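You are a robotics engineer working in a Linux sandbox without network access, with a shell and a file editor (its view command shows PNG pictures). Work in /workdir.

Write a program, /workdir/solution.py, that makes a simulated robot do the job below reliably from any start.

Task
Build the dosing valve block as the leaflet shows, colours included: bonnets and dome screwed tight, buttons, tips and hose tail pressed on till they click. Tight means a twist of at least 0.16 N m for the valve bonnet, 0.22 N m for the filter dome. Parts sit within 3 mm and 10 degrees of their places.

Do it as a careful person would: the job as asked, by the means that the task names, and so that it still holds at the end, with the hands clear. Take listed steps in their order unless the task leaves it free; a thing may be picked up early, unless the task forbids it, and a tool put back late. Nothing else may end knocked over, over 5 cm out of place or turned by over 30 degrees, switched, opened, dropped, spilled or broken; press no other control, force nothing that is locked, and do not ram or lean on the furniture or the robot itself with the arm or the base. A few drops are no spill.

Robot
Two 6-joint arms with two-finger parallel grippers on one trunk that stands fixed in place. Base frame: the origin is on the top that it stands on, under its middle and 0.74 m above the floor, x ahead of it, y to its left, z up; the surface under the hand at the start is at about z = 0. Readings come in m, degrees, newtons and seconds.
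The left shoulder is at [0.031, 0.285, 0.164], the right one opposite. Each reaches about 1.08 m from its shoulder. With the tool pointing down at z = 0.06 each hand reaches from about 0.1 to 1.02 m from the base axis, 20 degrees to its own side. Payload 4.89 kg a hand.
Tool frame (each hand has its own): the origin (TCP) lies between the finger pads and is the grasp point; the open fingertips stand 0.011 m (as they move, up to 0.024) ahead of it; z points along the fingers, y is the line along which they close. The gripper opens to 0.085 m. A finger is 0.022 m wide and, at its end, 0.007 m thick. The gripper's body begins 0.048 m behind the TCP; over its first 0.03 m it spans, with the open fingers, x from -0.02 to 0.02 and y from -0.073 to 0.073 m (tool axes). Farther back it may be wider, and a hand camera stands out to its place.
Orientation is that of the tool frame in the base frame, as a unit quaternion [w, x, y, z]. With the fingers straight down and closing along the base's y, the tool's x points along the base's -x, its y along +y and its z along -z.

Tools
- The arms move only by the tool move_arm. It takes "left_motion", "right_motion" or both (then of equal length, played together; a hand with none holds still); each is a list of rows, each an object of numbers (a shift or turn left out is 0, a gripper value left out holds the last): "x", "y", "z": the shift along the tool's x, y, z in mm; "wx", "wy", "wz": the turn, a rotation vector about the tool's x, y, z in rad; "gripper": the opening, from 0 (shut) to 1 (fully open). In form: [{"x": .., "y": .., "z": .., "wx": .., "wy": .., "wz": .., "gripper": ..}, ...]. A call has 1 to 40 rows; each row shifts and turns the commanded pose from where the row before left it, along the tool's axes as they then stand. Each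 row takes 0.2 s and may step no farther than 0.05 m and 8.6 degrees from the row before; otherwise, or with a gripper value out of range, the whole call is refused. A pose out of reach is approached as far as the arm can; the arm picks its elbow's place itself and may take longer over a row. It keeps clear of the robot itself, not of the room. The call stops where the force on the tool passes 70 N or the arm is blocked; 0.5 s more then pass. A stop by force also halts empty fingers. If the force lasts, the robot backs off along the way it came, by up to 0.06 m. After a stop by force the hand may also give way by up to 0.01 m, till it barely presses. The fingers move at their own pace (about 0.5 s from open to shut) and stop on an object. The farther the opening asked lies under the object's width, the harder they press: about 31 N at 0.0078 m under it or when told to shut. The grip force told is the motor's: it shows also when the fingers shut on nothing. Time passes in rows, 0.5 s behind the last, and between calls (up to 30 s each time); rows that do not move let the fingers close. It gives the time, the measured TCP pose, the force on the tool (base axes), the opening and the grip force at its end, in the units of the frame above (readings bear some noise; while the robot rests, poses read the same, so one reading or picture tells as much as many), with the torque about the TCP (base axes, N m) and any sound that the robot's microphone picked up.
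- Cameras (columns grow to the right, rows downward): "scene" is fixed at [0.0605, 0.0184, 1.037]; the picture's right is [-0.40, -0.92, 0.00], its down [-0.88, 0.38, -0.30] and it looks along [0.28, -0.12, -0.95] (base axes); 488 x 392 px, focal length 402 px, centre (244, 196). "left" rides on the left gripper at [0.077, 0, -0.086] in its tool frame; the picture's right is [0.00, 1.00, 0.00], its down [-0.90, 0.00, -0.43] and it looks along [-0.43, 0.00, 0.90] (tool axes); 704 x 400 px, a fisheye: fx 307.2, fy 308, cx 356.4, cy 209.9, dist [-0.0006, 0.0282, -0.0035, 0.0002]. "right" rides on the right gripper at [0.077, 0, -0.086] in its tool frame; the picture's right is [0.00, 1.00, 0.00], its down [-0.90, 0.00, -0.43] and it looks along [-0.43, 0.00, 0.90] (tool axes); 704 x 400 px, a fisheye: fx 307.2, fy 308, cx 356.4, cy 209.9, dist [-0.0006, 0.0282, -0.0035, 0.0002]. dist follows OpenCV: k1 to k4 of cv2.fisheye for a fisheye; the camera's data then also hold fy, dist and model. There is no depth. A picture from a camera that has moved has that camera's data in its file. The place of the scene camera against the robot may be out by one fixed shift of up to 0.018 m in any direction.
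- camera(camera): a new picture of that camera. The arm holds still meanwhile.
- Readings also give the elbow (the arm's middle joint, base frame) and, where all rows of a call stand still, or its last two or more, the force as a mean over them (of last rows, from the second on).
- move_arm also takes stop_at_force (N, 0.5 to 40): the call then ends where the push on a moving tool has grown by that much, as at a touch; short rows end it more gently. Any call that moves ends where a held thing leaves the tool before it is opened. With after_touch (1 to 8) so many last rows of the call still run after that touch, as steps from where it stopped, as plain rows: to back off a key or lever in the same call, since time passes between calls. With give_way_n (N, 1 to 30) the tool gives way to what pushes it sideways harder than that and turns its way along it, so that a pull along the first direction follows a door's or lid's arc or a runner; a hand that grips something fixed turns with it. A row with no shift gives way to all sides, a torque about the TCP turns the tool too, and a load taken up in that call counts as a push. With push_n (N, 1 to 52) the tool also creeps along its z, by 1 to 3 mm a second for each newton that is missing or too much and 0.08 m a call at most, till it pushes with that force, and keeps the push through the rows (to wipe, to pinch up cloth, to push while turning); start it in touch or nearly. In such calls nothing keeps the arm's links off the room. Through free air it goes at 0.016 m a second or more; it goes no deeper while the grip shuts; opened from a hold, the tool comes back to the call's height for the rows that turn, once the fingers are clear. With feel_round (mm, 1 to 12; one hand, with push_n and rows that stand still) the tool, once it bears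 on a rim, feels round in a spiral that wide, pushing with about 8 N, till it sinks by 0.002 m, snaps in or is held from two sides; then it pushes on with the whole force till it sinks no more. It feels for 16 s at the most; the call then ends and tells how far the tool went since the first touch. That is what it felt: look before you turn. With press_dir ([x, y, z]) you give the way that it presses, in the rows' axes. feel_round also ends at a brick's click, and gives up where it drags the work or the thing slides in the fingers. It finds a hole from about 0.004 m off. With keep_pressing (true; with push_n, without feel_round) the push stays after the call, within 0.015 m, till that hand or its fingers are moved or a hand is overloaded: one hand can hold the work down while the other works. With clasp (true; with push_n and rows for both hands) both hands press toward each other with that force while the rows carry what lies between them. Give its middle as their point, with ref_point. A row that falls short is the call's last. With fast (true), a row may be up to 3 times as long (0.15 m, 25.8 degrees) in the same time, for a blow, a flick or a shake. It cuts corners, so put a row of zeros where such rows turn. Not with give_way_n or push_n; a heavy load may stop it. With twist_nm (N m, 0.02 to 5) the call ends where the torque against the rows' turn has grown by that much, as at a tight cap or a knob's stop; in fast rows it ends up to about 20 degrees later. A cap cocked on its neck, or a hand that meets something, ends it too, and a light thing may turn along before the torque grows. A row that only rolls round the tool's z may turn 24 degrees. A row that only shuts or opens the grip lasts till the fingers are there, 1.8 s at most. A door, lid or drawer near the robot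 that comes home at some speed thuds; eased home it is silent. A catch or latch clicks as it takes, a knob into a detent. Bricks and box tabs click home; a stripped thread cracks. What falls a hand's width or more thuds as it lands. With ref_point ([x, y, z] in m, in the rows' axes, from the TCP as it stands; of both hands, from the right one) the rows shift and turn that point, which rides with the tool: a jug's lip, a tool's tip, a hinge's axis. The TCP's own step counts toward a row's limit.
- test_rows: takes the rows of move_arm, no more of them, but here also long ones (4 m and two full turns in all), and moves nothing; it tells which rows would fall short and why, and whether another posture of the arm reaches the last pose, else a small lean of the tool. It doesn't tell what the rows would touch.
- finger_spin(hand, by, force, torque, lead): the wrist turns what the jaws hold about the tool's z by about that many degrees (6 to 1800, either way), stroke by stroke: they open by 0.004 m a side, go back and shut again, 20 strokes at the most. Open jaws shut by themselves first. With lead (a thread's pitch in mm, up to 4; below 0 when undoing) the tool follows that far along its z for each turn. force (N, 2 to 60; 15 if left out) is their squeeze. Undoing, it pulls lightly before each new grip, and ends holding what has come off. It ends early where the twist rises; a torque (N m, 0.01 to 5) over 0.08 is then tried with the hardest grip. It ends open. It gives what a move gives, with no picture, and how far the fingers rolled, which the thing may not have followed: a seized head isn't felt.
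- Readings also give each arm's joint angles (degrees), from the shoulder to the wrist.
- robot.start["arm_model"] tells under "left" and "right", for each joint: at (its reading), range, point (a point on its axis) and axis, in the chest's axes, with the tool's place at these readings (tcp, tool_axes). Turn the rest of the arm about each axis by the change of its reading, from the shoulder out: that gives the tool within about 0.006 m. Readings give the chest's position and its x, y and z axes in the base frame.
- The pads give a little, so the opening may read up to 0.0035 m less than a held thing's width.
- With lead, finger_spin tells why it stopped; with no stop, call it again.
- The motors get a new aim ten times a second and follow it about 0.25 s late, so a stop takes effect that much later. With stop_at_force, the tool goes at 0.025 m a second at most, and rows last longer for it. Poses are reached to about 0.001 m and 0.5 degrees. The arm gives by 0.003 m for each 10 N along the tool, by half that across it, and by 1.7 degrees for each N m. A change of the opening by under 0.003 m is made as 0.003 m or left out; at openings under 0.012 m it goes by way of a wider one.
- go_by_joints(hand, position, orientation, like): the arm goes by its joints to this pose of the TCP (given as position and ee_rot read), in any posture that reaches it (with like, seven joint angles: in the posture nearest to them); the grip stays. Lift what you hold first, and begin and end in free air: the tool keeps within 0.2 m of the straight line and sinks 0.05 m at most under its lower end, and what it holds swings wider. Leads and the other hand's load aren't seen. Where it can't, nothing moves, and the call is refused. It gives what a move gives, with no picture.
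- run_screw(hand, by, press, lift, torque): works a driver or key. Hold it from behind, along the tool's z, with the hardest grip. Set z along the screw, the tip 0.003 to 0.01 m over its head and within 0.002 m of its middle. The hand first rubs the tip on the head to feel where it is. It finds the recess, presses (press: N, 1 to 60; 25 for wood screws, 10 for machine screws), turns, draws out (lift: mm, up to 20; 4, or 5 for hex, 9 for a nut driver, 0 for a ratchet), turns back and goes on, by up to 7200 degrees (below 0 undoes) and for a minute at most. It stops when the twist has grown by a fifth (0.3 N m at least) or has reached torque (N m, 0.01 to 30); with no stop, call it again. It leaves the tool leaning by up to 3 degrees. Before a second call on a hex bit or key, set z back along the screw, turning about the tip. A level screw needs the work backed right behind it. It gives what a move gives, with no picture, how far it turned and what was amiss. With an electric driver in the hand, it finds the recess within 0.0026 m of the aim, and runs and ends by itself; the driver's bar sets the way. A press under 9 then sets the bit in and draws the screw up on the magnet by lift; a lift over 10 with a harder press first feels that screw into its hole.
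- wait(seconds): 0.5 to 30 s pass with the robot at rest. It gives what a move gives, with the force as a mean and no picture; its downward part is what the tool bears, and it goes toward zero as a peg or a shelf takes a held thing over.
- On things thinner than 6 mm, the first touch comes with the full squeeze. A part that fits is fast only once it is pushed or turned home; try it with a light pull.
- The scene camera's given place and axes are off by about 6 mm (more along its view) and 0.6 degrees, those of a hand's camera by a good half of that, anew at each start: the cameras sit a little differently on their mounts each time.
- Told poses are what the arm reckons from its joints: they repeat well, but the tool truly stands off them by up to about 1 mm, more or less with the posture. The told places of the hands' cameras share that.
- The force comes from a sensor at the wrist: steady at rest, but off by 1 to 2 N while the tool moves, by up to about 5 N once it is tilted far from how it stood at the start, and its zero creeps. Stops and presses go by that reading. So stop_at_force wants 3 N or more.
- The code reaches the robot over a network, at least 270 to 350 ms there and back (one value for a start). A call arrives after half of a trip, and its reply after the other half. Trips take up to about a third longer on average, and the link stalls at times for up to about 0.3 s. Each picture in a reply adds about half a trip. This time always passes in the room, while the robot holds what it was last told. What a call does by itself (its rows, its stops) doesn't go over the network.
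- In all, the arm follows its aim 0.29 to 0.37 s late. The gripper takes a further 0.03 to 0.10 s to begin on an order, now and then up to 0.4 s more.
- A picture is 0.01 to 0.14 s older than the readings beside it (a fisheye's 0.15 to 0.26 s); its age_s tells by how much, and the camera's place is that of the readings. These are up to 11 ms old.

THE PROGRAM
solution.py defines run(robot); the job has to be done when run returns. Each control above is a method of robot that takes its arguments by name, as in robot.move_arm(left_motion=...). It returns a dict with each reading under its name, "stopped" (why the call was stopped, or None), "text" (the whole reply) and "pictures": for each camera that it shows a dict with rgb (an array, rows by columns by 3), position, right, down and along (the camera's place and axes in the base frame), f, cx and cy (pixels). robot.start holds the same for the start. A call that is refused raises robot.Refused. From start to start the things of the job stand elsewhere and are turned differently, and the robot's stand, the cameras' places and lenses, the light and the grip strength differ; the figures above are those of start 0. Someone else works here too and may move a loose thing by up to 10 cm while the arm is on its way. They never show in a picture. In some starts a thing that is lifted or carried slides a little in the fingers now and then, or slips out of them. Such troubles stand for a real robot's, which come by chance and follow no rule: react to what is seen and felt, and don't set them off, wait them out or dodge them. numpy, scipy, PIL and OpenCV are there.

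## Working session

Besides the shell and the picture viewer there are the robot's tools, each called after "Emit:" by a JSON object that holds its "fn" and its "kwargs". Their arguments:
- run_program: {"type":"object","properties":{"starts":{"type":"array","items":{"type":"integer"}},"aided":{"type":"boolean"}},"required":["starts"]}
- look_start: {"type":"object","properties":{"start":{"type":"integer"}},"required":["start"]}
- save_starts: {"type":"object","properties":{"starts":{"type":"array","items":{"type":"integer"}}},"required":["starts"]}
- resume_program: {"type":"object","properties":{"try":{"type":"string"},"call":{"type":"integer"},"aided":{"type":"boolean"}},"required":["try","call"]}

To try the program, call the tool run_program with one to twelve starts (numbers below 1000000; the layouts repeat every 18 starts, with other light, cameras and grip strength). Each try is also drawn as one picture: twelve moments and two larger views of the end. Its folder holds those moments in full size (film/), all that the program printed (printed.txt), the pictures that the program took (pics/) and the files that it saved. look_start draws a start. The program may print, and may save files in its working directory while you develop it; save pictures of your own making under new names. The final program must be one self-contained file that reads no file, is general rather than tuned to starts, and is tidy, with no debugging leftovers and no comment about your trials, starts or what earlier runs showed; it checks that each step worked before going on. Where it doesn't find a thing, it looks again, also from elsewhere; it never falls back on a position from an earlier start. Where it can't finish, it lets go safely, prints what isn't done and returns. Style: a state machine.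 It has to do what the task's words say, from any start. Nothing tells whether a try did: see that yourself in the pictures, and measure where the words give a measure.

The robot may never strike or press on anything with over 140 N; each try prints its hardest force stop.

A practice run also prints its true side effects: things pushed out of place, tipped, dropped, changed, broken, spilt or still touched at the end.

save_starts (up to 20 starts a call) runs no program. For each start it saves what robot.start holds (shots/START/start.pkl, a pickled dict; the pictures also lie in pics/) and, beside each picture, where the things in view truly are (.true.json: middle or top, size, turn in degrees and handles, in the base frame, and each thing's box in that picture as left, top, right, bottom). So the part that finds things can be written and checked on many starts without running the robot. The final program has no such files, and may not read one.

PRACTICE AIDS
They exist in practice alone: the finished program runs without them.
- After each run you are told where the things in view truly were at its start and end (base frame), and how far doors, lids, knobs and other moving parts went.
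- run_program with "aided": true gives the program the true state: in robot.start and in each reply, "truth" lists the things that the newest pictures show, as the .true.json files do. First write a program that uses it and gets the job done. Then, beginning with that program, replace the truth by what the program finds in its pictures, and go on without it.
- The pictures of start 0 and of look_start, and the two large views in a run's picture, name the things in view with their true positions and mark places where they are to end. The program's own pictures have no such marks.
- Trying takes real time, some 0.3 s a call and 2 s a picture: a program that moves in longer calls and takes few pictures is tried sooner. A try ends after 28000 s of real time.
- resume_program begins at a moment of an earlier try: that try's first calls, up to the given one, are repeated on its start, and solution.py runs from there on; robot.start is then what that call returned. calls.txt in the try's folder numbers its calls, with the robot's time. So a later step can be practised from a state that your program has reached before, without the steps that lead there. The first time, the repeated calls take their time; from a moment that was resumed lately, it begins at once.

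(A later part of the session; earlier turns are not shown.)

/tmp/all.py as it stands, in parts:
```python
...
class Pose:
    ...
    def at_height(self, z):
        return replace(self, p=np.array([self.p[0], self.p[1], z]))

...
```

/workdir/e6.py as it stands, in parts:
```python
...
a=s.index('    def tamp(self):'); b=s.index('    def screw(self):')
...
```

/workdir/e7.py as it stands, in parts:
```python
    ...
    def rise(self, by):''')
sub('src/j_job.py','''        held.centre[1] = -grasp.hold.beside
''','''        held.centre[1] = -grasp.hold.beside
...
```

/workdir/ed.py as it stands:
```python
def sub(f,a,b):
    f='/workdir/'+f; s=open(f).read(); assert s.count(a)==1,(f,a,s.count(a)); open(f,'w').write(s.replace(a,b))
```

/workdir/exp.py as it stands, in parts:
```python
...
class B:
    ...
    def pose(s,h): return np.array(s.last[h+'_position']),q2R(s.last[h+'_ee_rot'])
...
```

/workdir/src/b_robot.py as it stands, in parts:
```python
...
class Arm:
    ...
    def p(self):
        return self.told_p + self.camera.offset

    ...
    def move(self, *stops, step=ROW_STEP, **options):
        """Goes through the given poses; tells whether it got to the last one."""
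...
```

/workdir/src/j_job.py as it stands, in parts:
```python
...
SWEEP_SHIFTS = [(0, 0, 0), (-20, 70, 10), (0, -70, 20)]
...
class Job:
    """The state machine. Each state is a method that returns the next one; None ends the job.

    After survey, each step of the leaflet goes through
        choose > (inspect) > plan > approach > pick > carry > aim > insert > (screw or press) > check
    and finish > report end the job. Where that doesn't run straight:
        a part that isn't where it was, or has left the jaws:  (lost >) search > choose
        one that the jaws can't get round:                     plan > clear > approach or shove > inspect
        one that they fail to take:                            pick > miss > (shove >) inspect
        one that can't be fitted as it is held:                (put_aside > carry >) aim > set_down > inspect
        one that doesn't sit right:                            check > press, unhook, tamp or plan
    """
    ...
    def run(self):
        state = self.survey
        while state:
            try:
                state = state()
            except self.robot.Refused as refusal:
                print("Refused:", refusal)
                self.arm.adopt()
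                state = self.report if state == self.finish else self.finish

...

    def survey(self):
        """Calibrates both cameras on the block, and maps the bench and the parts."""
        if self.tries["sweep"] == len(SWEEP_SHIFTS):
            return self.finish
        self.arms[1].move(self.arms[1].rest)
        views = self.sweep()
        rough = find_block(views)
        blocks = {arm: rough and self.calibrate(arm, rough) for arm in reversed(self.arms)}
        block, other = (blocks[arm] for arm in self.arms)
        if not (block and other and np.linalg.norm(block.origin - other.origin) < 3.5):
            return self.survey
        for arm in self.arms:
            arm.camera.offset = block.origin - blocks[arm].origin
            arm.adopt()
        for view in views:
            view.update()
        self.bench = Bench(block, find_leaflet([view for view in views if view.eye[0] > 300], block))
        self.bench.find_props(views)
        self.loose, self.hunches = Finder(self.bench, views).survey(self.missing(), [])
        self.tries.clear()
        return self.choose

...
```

View /workdir/v/a.png

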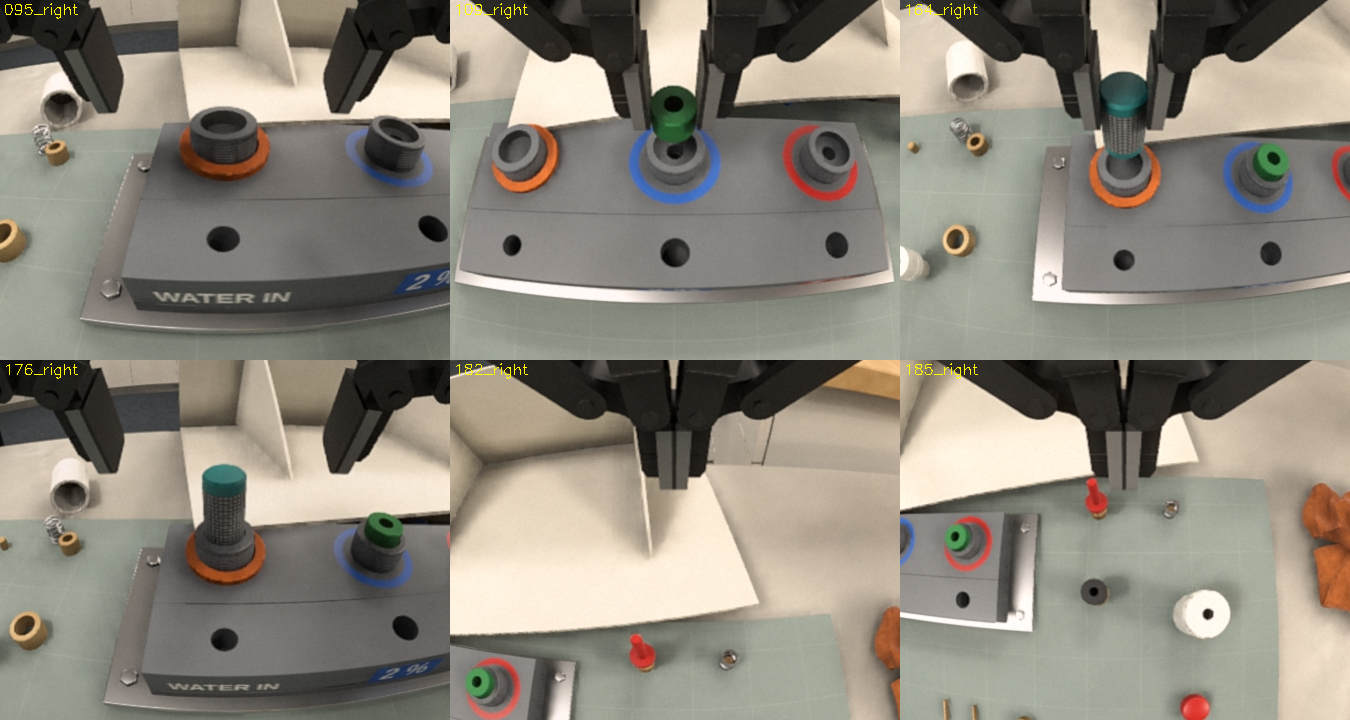

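```bash
cd /workdir; python - <<'E'
from ed import sub
f='src/j_job.py'
sub(f,'''        state = self.survey
        while state:''','''        state = self.begin
        while state:''')
sub(f,'''    def survey(self):
        """Calibrates both cameras on the block, and maps the bench and the parts."""
        if self.tries["sweep"] == len(SWEEP_SHIFTS):
            return self.finish
        self.arms[1].move(self.arms[1].rest)
''','''    def begin(self):
        """Parks the arms, going straight up first: a hand may stand right at the leaflet's top edge."""
        for arm in self.arms:
            arm.move(arm.pose.at_height(max(arm.pose.p[2], arm.rest.p[2])), arm.rest)
        return self.survey

    def survey(self):
        """Calibrates both cameras on the block, and maps the bench and the parts."""
        if self.tries["sweep"] == len(SWEEP_SHIFTS):
            return self.finish
''')
sub(f,"After survey, each step","After begin > survey, each step")
E
cat devsol.py; cat snap.py | head -120
```

```text
import sys,glob,traceback,io; sys.path.insert(0,'/workdir')
from dev import *
exec(compile(''.join(open(f).read() for f in sorted(glob.glob('/workdir/src/*.py'))),'SRC','exec'))
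SHAPES=[GASKET, SEAT, FILTER, SPRING, DOME, BONNET, TAIL,*STEMS.values(), *BUTTONS.values(), *NOZZLES.values(), *TIPS.values()]
STOP=99; RESUME=None; AFTER=None; BEFORE=None
exec(open('/workdir/snap.py').read())
exec(open('/workdir/cfg.py').read())
def T(t): return 'None' if not t else '%s %s %s l%.1f h%.0f s%.2f'%(t.shape.paint,t.shape.name,np.round(t.centre,1),t.lean,heading_of(t.axis),t.score)
def P(p): return '%s h%.0f t%.1f'%(np.round(p.p,1),p.heading,p.tilt)
def spy(cls,name,fmt):
    f=getattr(cls,name)
    def g(s,*a,**k):
        t0=time.process_time(); r=f(s,*a,**k); log('   ',name,fmt(s,a,r),'cpu%.1f'%(time.process_time()-t0)); return r
    setattr(cls,name,g)
spy(Finder,'examine',lambda s,a,r:T(r)+(' snug %.2f n%d'%(s.snugness(r),len(s.views)) if r else ''))
spy(Finder,'follow',lambda s,a,r:T(r)+' d%s snug %.2f'%(np.round(r.centre-a[0].centre,1),s.snugness(r)))
spy(Finder,'in_hand',lambda s,a,r:'%s d%s turn%s s%.2f snug %.2f'%(r.shape.name,np.round((r.centre-a[0].centre)@a[1],1),np.round(np.degrees(np.cross(a[0].axis,r.axis))@a[1],1),r.score,s.snugness(r)))
def ip(s,a,r):
    if not r: return str(a[0])+' None'
    return '%s %s lean %.1f s%.2f snug %.2f'%(a[0],np.round(r.centre-a[0].thing(s.bench.block,a[0].home).centre,1),r.lean,r.score,s.snugness(r))
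spy(Finder,'in_place',ip)
spy(Finder,'block_now',lambda s,a,r:'%s %.2f snug %.2f'%(np.round(r.origin,2),r.heading,s.snugness(Landmarks(GASKET,r.origin,r.R[:,0]))))
spy(Finder,'survey',lambda s,a,r:''.join('\n      '+T(t) for t in r[0])+''.join('\n      spare '+T(t) for t in r[1]))
def run(robot):
    R=Rec(robot); trail=[]
    if RESUME:
        job,n,calls=restore(*RESUME[:2],R,*RESUME[2:]); job.__dict__.setdefault('hunches',[]); state=getattr(job,n); R.calls=calls; log('resumed',RESUME,n)
    else: job=Job(R); state=job.survey
    try:
        if BEFORE: state=BEFORE(job,R) or state
        while state and len(job.done)<STOP:
            n=state.__name__; st=str(job.step) if job.to_do else 'end'; R.tag=f'{len(job.done)} {n}'; log('==',n,st,dict(job.tries) or '')
            pickle.dump(dict(calls=R.calls,state=n,progress=len(job.done),bench=job.bench and (job.bench.block.origin,job.bench.block.heading,job.bench.leaflet.origin,job.bench.leaflet.heading),cams={a.name:a.camera.__dict__ for a in job.arms},
                loose=[(SHAPES.index(t.shape),t.centre,t.axis,t.score) for t in job.loose],part=job.part and (SHAPES.index(job.part.shape),job.part.centre,job.part.axis,job.part.score),
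                held=job.grasp and (SHAPES.index(job.grasp.held.shape),job.grasp.held.centre,job.grasp.held.axis,1.),pic=R.n,job=freeze(job)),open('states.pk','ab'))
            sb=job.tries['setback']; t0=time.process_time(); state=state()
            if n=='plan': g=job.grasp; log('    ',*((g.arm.name,P(g.pose),'open %.0f'%g.opening,'>',P(g.goal),'STAGED' if g.staged else '') if g else ('NO PLAN',)),'cpu%.1f'%(time.process_time()-t0))
            if job.tries['setback']>sb or n in('search','shove'): trail.append(f'{len(job.done)}:{n}')
        if AFTER: AFTER(job,R)
    except Exception:
        log(traceback.format_exc()); print(traceback.format_exc()[-500:])
    print('done',len(job.done),'t%.0f cpu%.0f'%(R.last['time_s'],time.process_time()),' '.join(trail[:14]))
import io,pickle,os
_ALL=SHAPES+[AREA]; _G=globals(); _seen={}
def freeze(job):
    class Pk(pickle.Pickler):
        def persistent_id(s,o):
            if isinstance(o,Shape): return ('shape',_ALL.index(o))
            if isinstance(o,Step): return ('step',STEPS.index(o))
            if isinstance(o,type) and _G.get(o.__name__) is o and o.__name__!='Counter': return ('cls',o.__name__)
            if type(o).__name__=='Rec': return ('robot',)
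            if isinstance(o,np.ndarray) and o.size>20000:
                if id(o) not in _seen: _seen[id(o)]=(os.path.abspath(f'big{len(_seen)}.npy'),o); np.save(_seen[id(o)][0],o)
                return ('big',_seen[id(o)][0])
    b=io.BytesIO(); Pk(b).dump(job); return b.getvalue()
def thaw(data,robot=None):
    class Un(pickle.Unpickler):
        def persistent_load(s,p):
            return _ALL[p[1]] if p[0]=='shape' else STEPS[p[1]] if p[0]=='step' else _G[p[1]] if p[0]=='cls' else robot if p[0]=='robot' else np.load(p[1])
    job=Un(io.BytesIO(data)).load()
    if job.bench: job.bench.__dict__.setdefault('rails',[])
    return job
def restore(run,calls,robot=None,which=0):
    f=open(f'/workdir/runs/{run}/states.pk','rb'); S=[]
    while True:
        try: s=pickle.load(f)
        except EOFError: break
        if s['calls']==calls: S.append(s)
    s=S[which]; return thaw(s['job'],robot),s['state'],s['calls']
```

View /workdir/runs/032_start140/film.png

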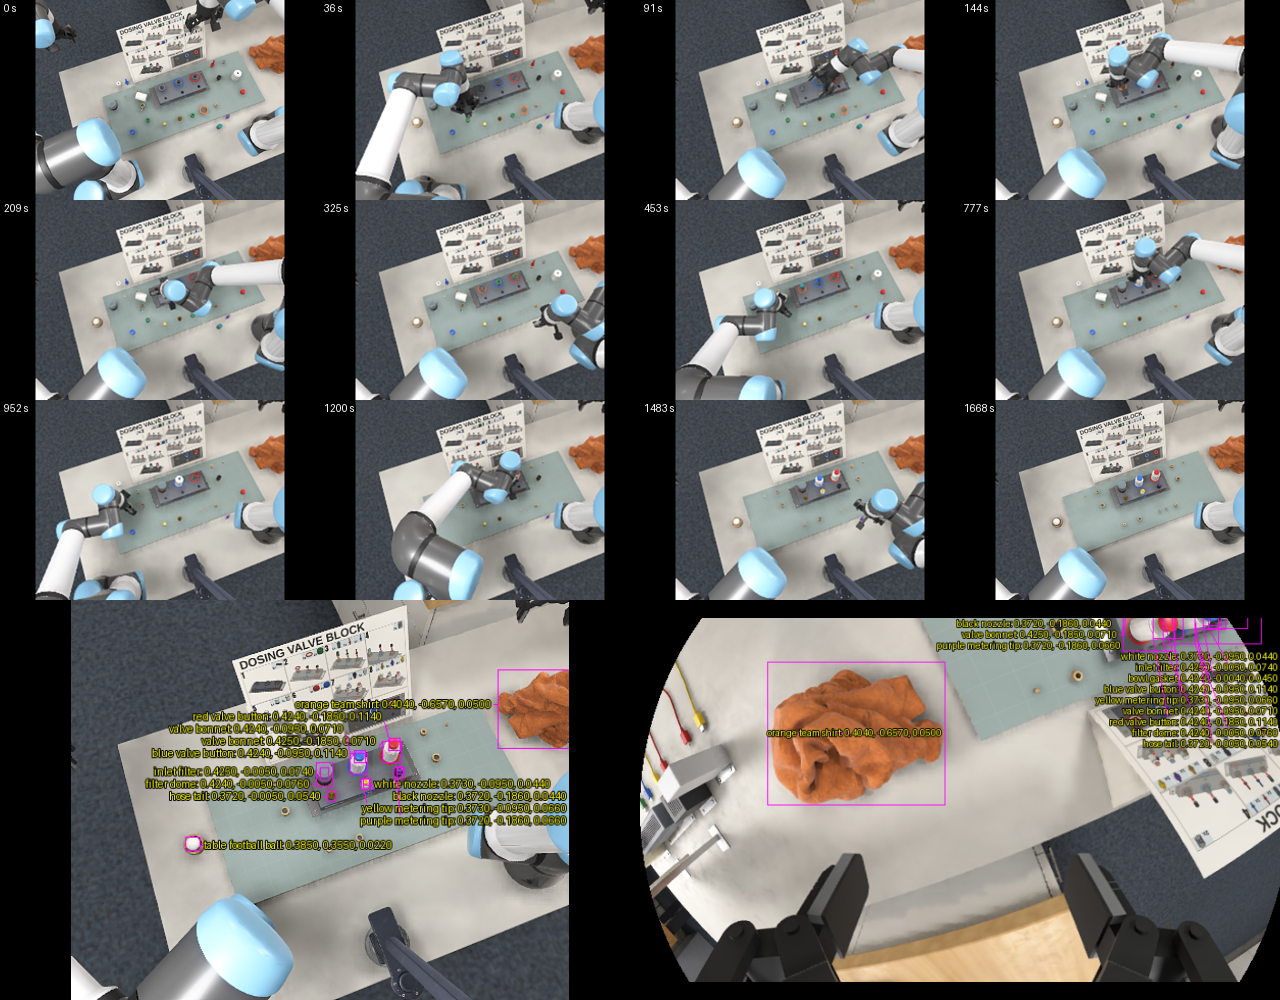

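```bash
cd /workdir; sed -i 's/state=job.survey/state=job.begin/' devsol.py; cat > fl.py <<'E'
import cv2,numpy as np,glob,sys
ims=[]
for d in sorted(glob.glob(f'runs/{sys.argv[1]}_start*')):
    f=sorted(glob.glob(d+'/film/*.png')); a,b=cv2.imread(f[0]),cv2.imread(f[-1])
    ga,gb=cv2.cvtColor(a,cv2.COLOR_BGR2GRAY),cv2.cvtColor(b,cv2.COLOR_BGR2GRAY)
    im=np.dstack([gb,gb,ga])[0:330,110:570]
    im=im.copy(); cv2.putText(im,d[5:],(3,14),0,.5,(0,255,255),1); ims.append(im)
while len(ims)%4: ims.append(0*ims[0])
cv2.imwrite('v/a.png',np.vstack([np.hstack(ims[i:i+4]) for i in range(0,len(ims),4)]))
E
python fl.py 032
```

```text
(no output)
```

View /workdir/v/a.png

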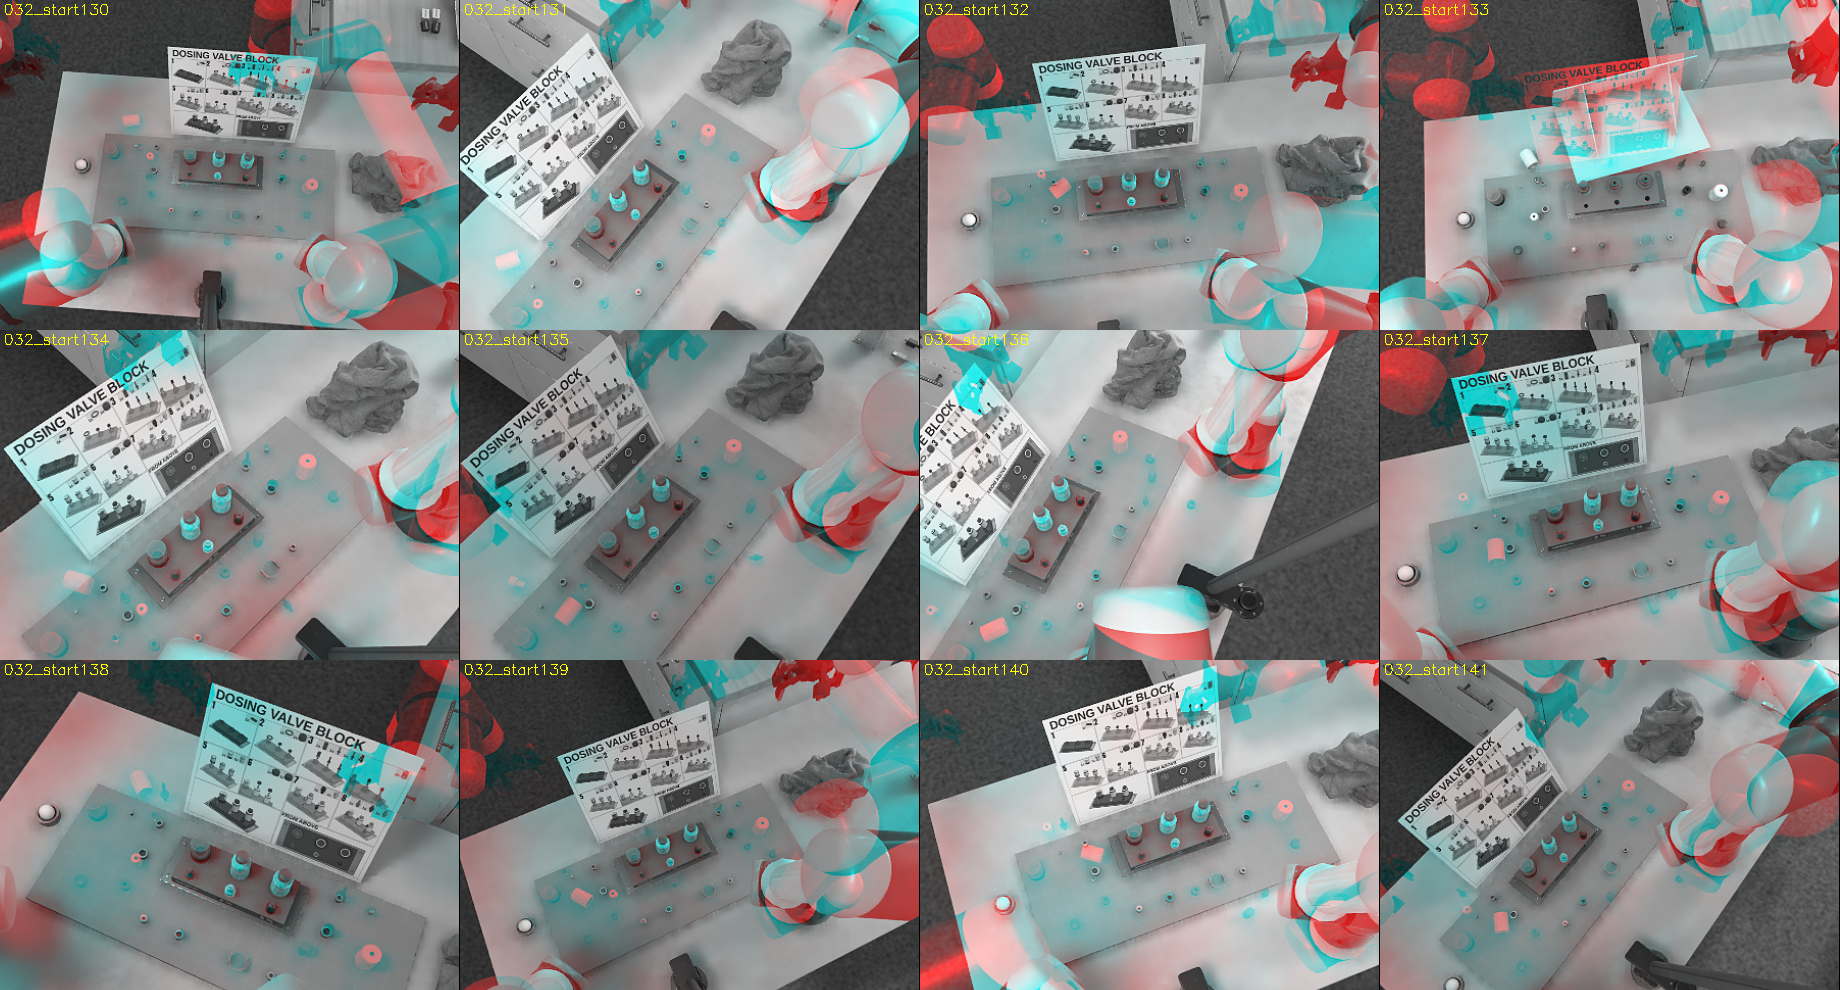

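```bash
cd /workdir; cat src/*.py > solution.py; cp solution.py good_033.py; awk 'length>120' solution.py; python -c "import solution"; diff good_032.py good_033.py
```

```text
1635c1635
<     After survey, each step of the leaflet goes through
---
>     After begin > survey, each step of the leaflet goes through
1659c1659
<         state = self.survey
---
>         state = self.begin
1786a1787,1792
>     def begin(self):
>         """Parks the arms, going straight up first: a hand may stand right at the leaflet's top edge."""
>         for arm in self.arms:
>             arm.move(arm.pose.at_height(max(arm.pose.p[2], arm.rest.p[2])), arm.rest)
>         return self.survey
> 
1791d1796
<         self.arms[1].move(self.arms[1].rest)
```

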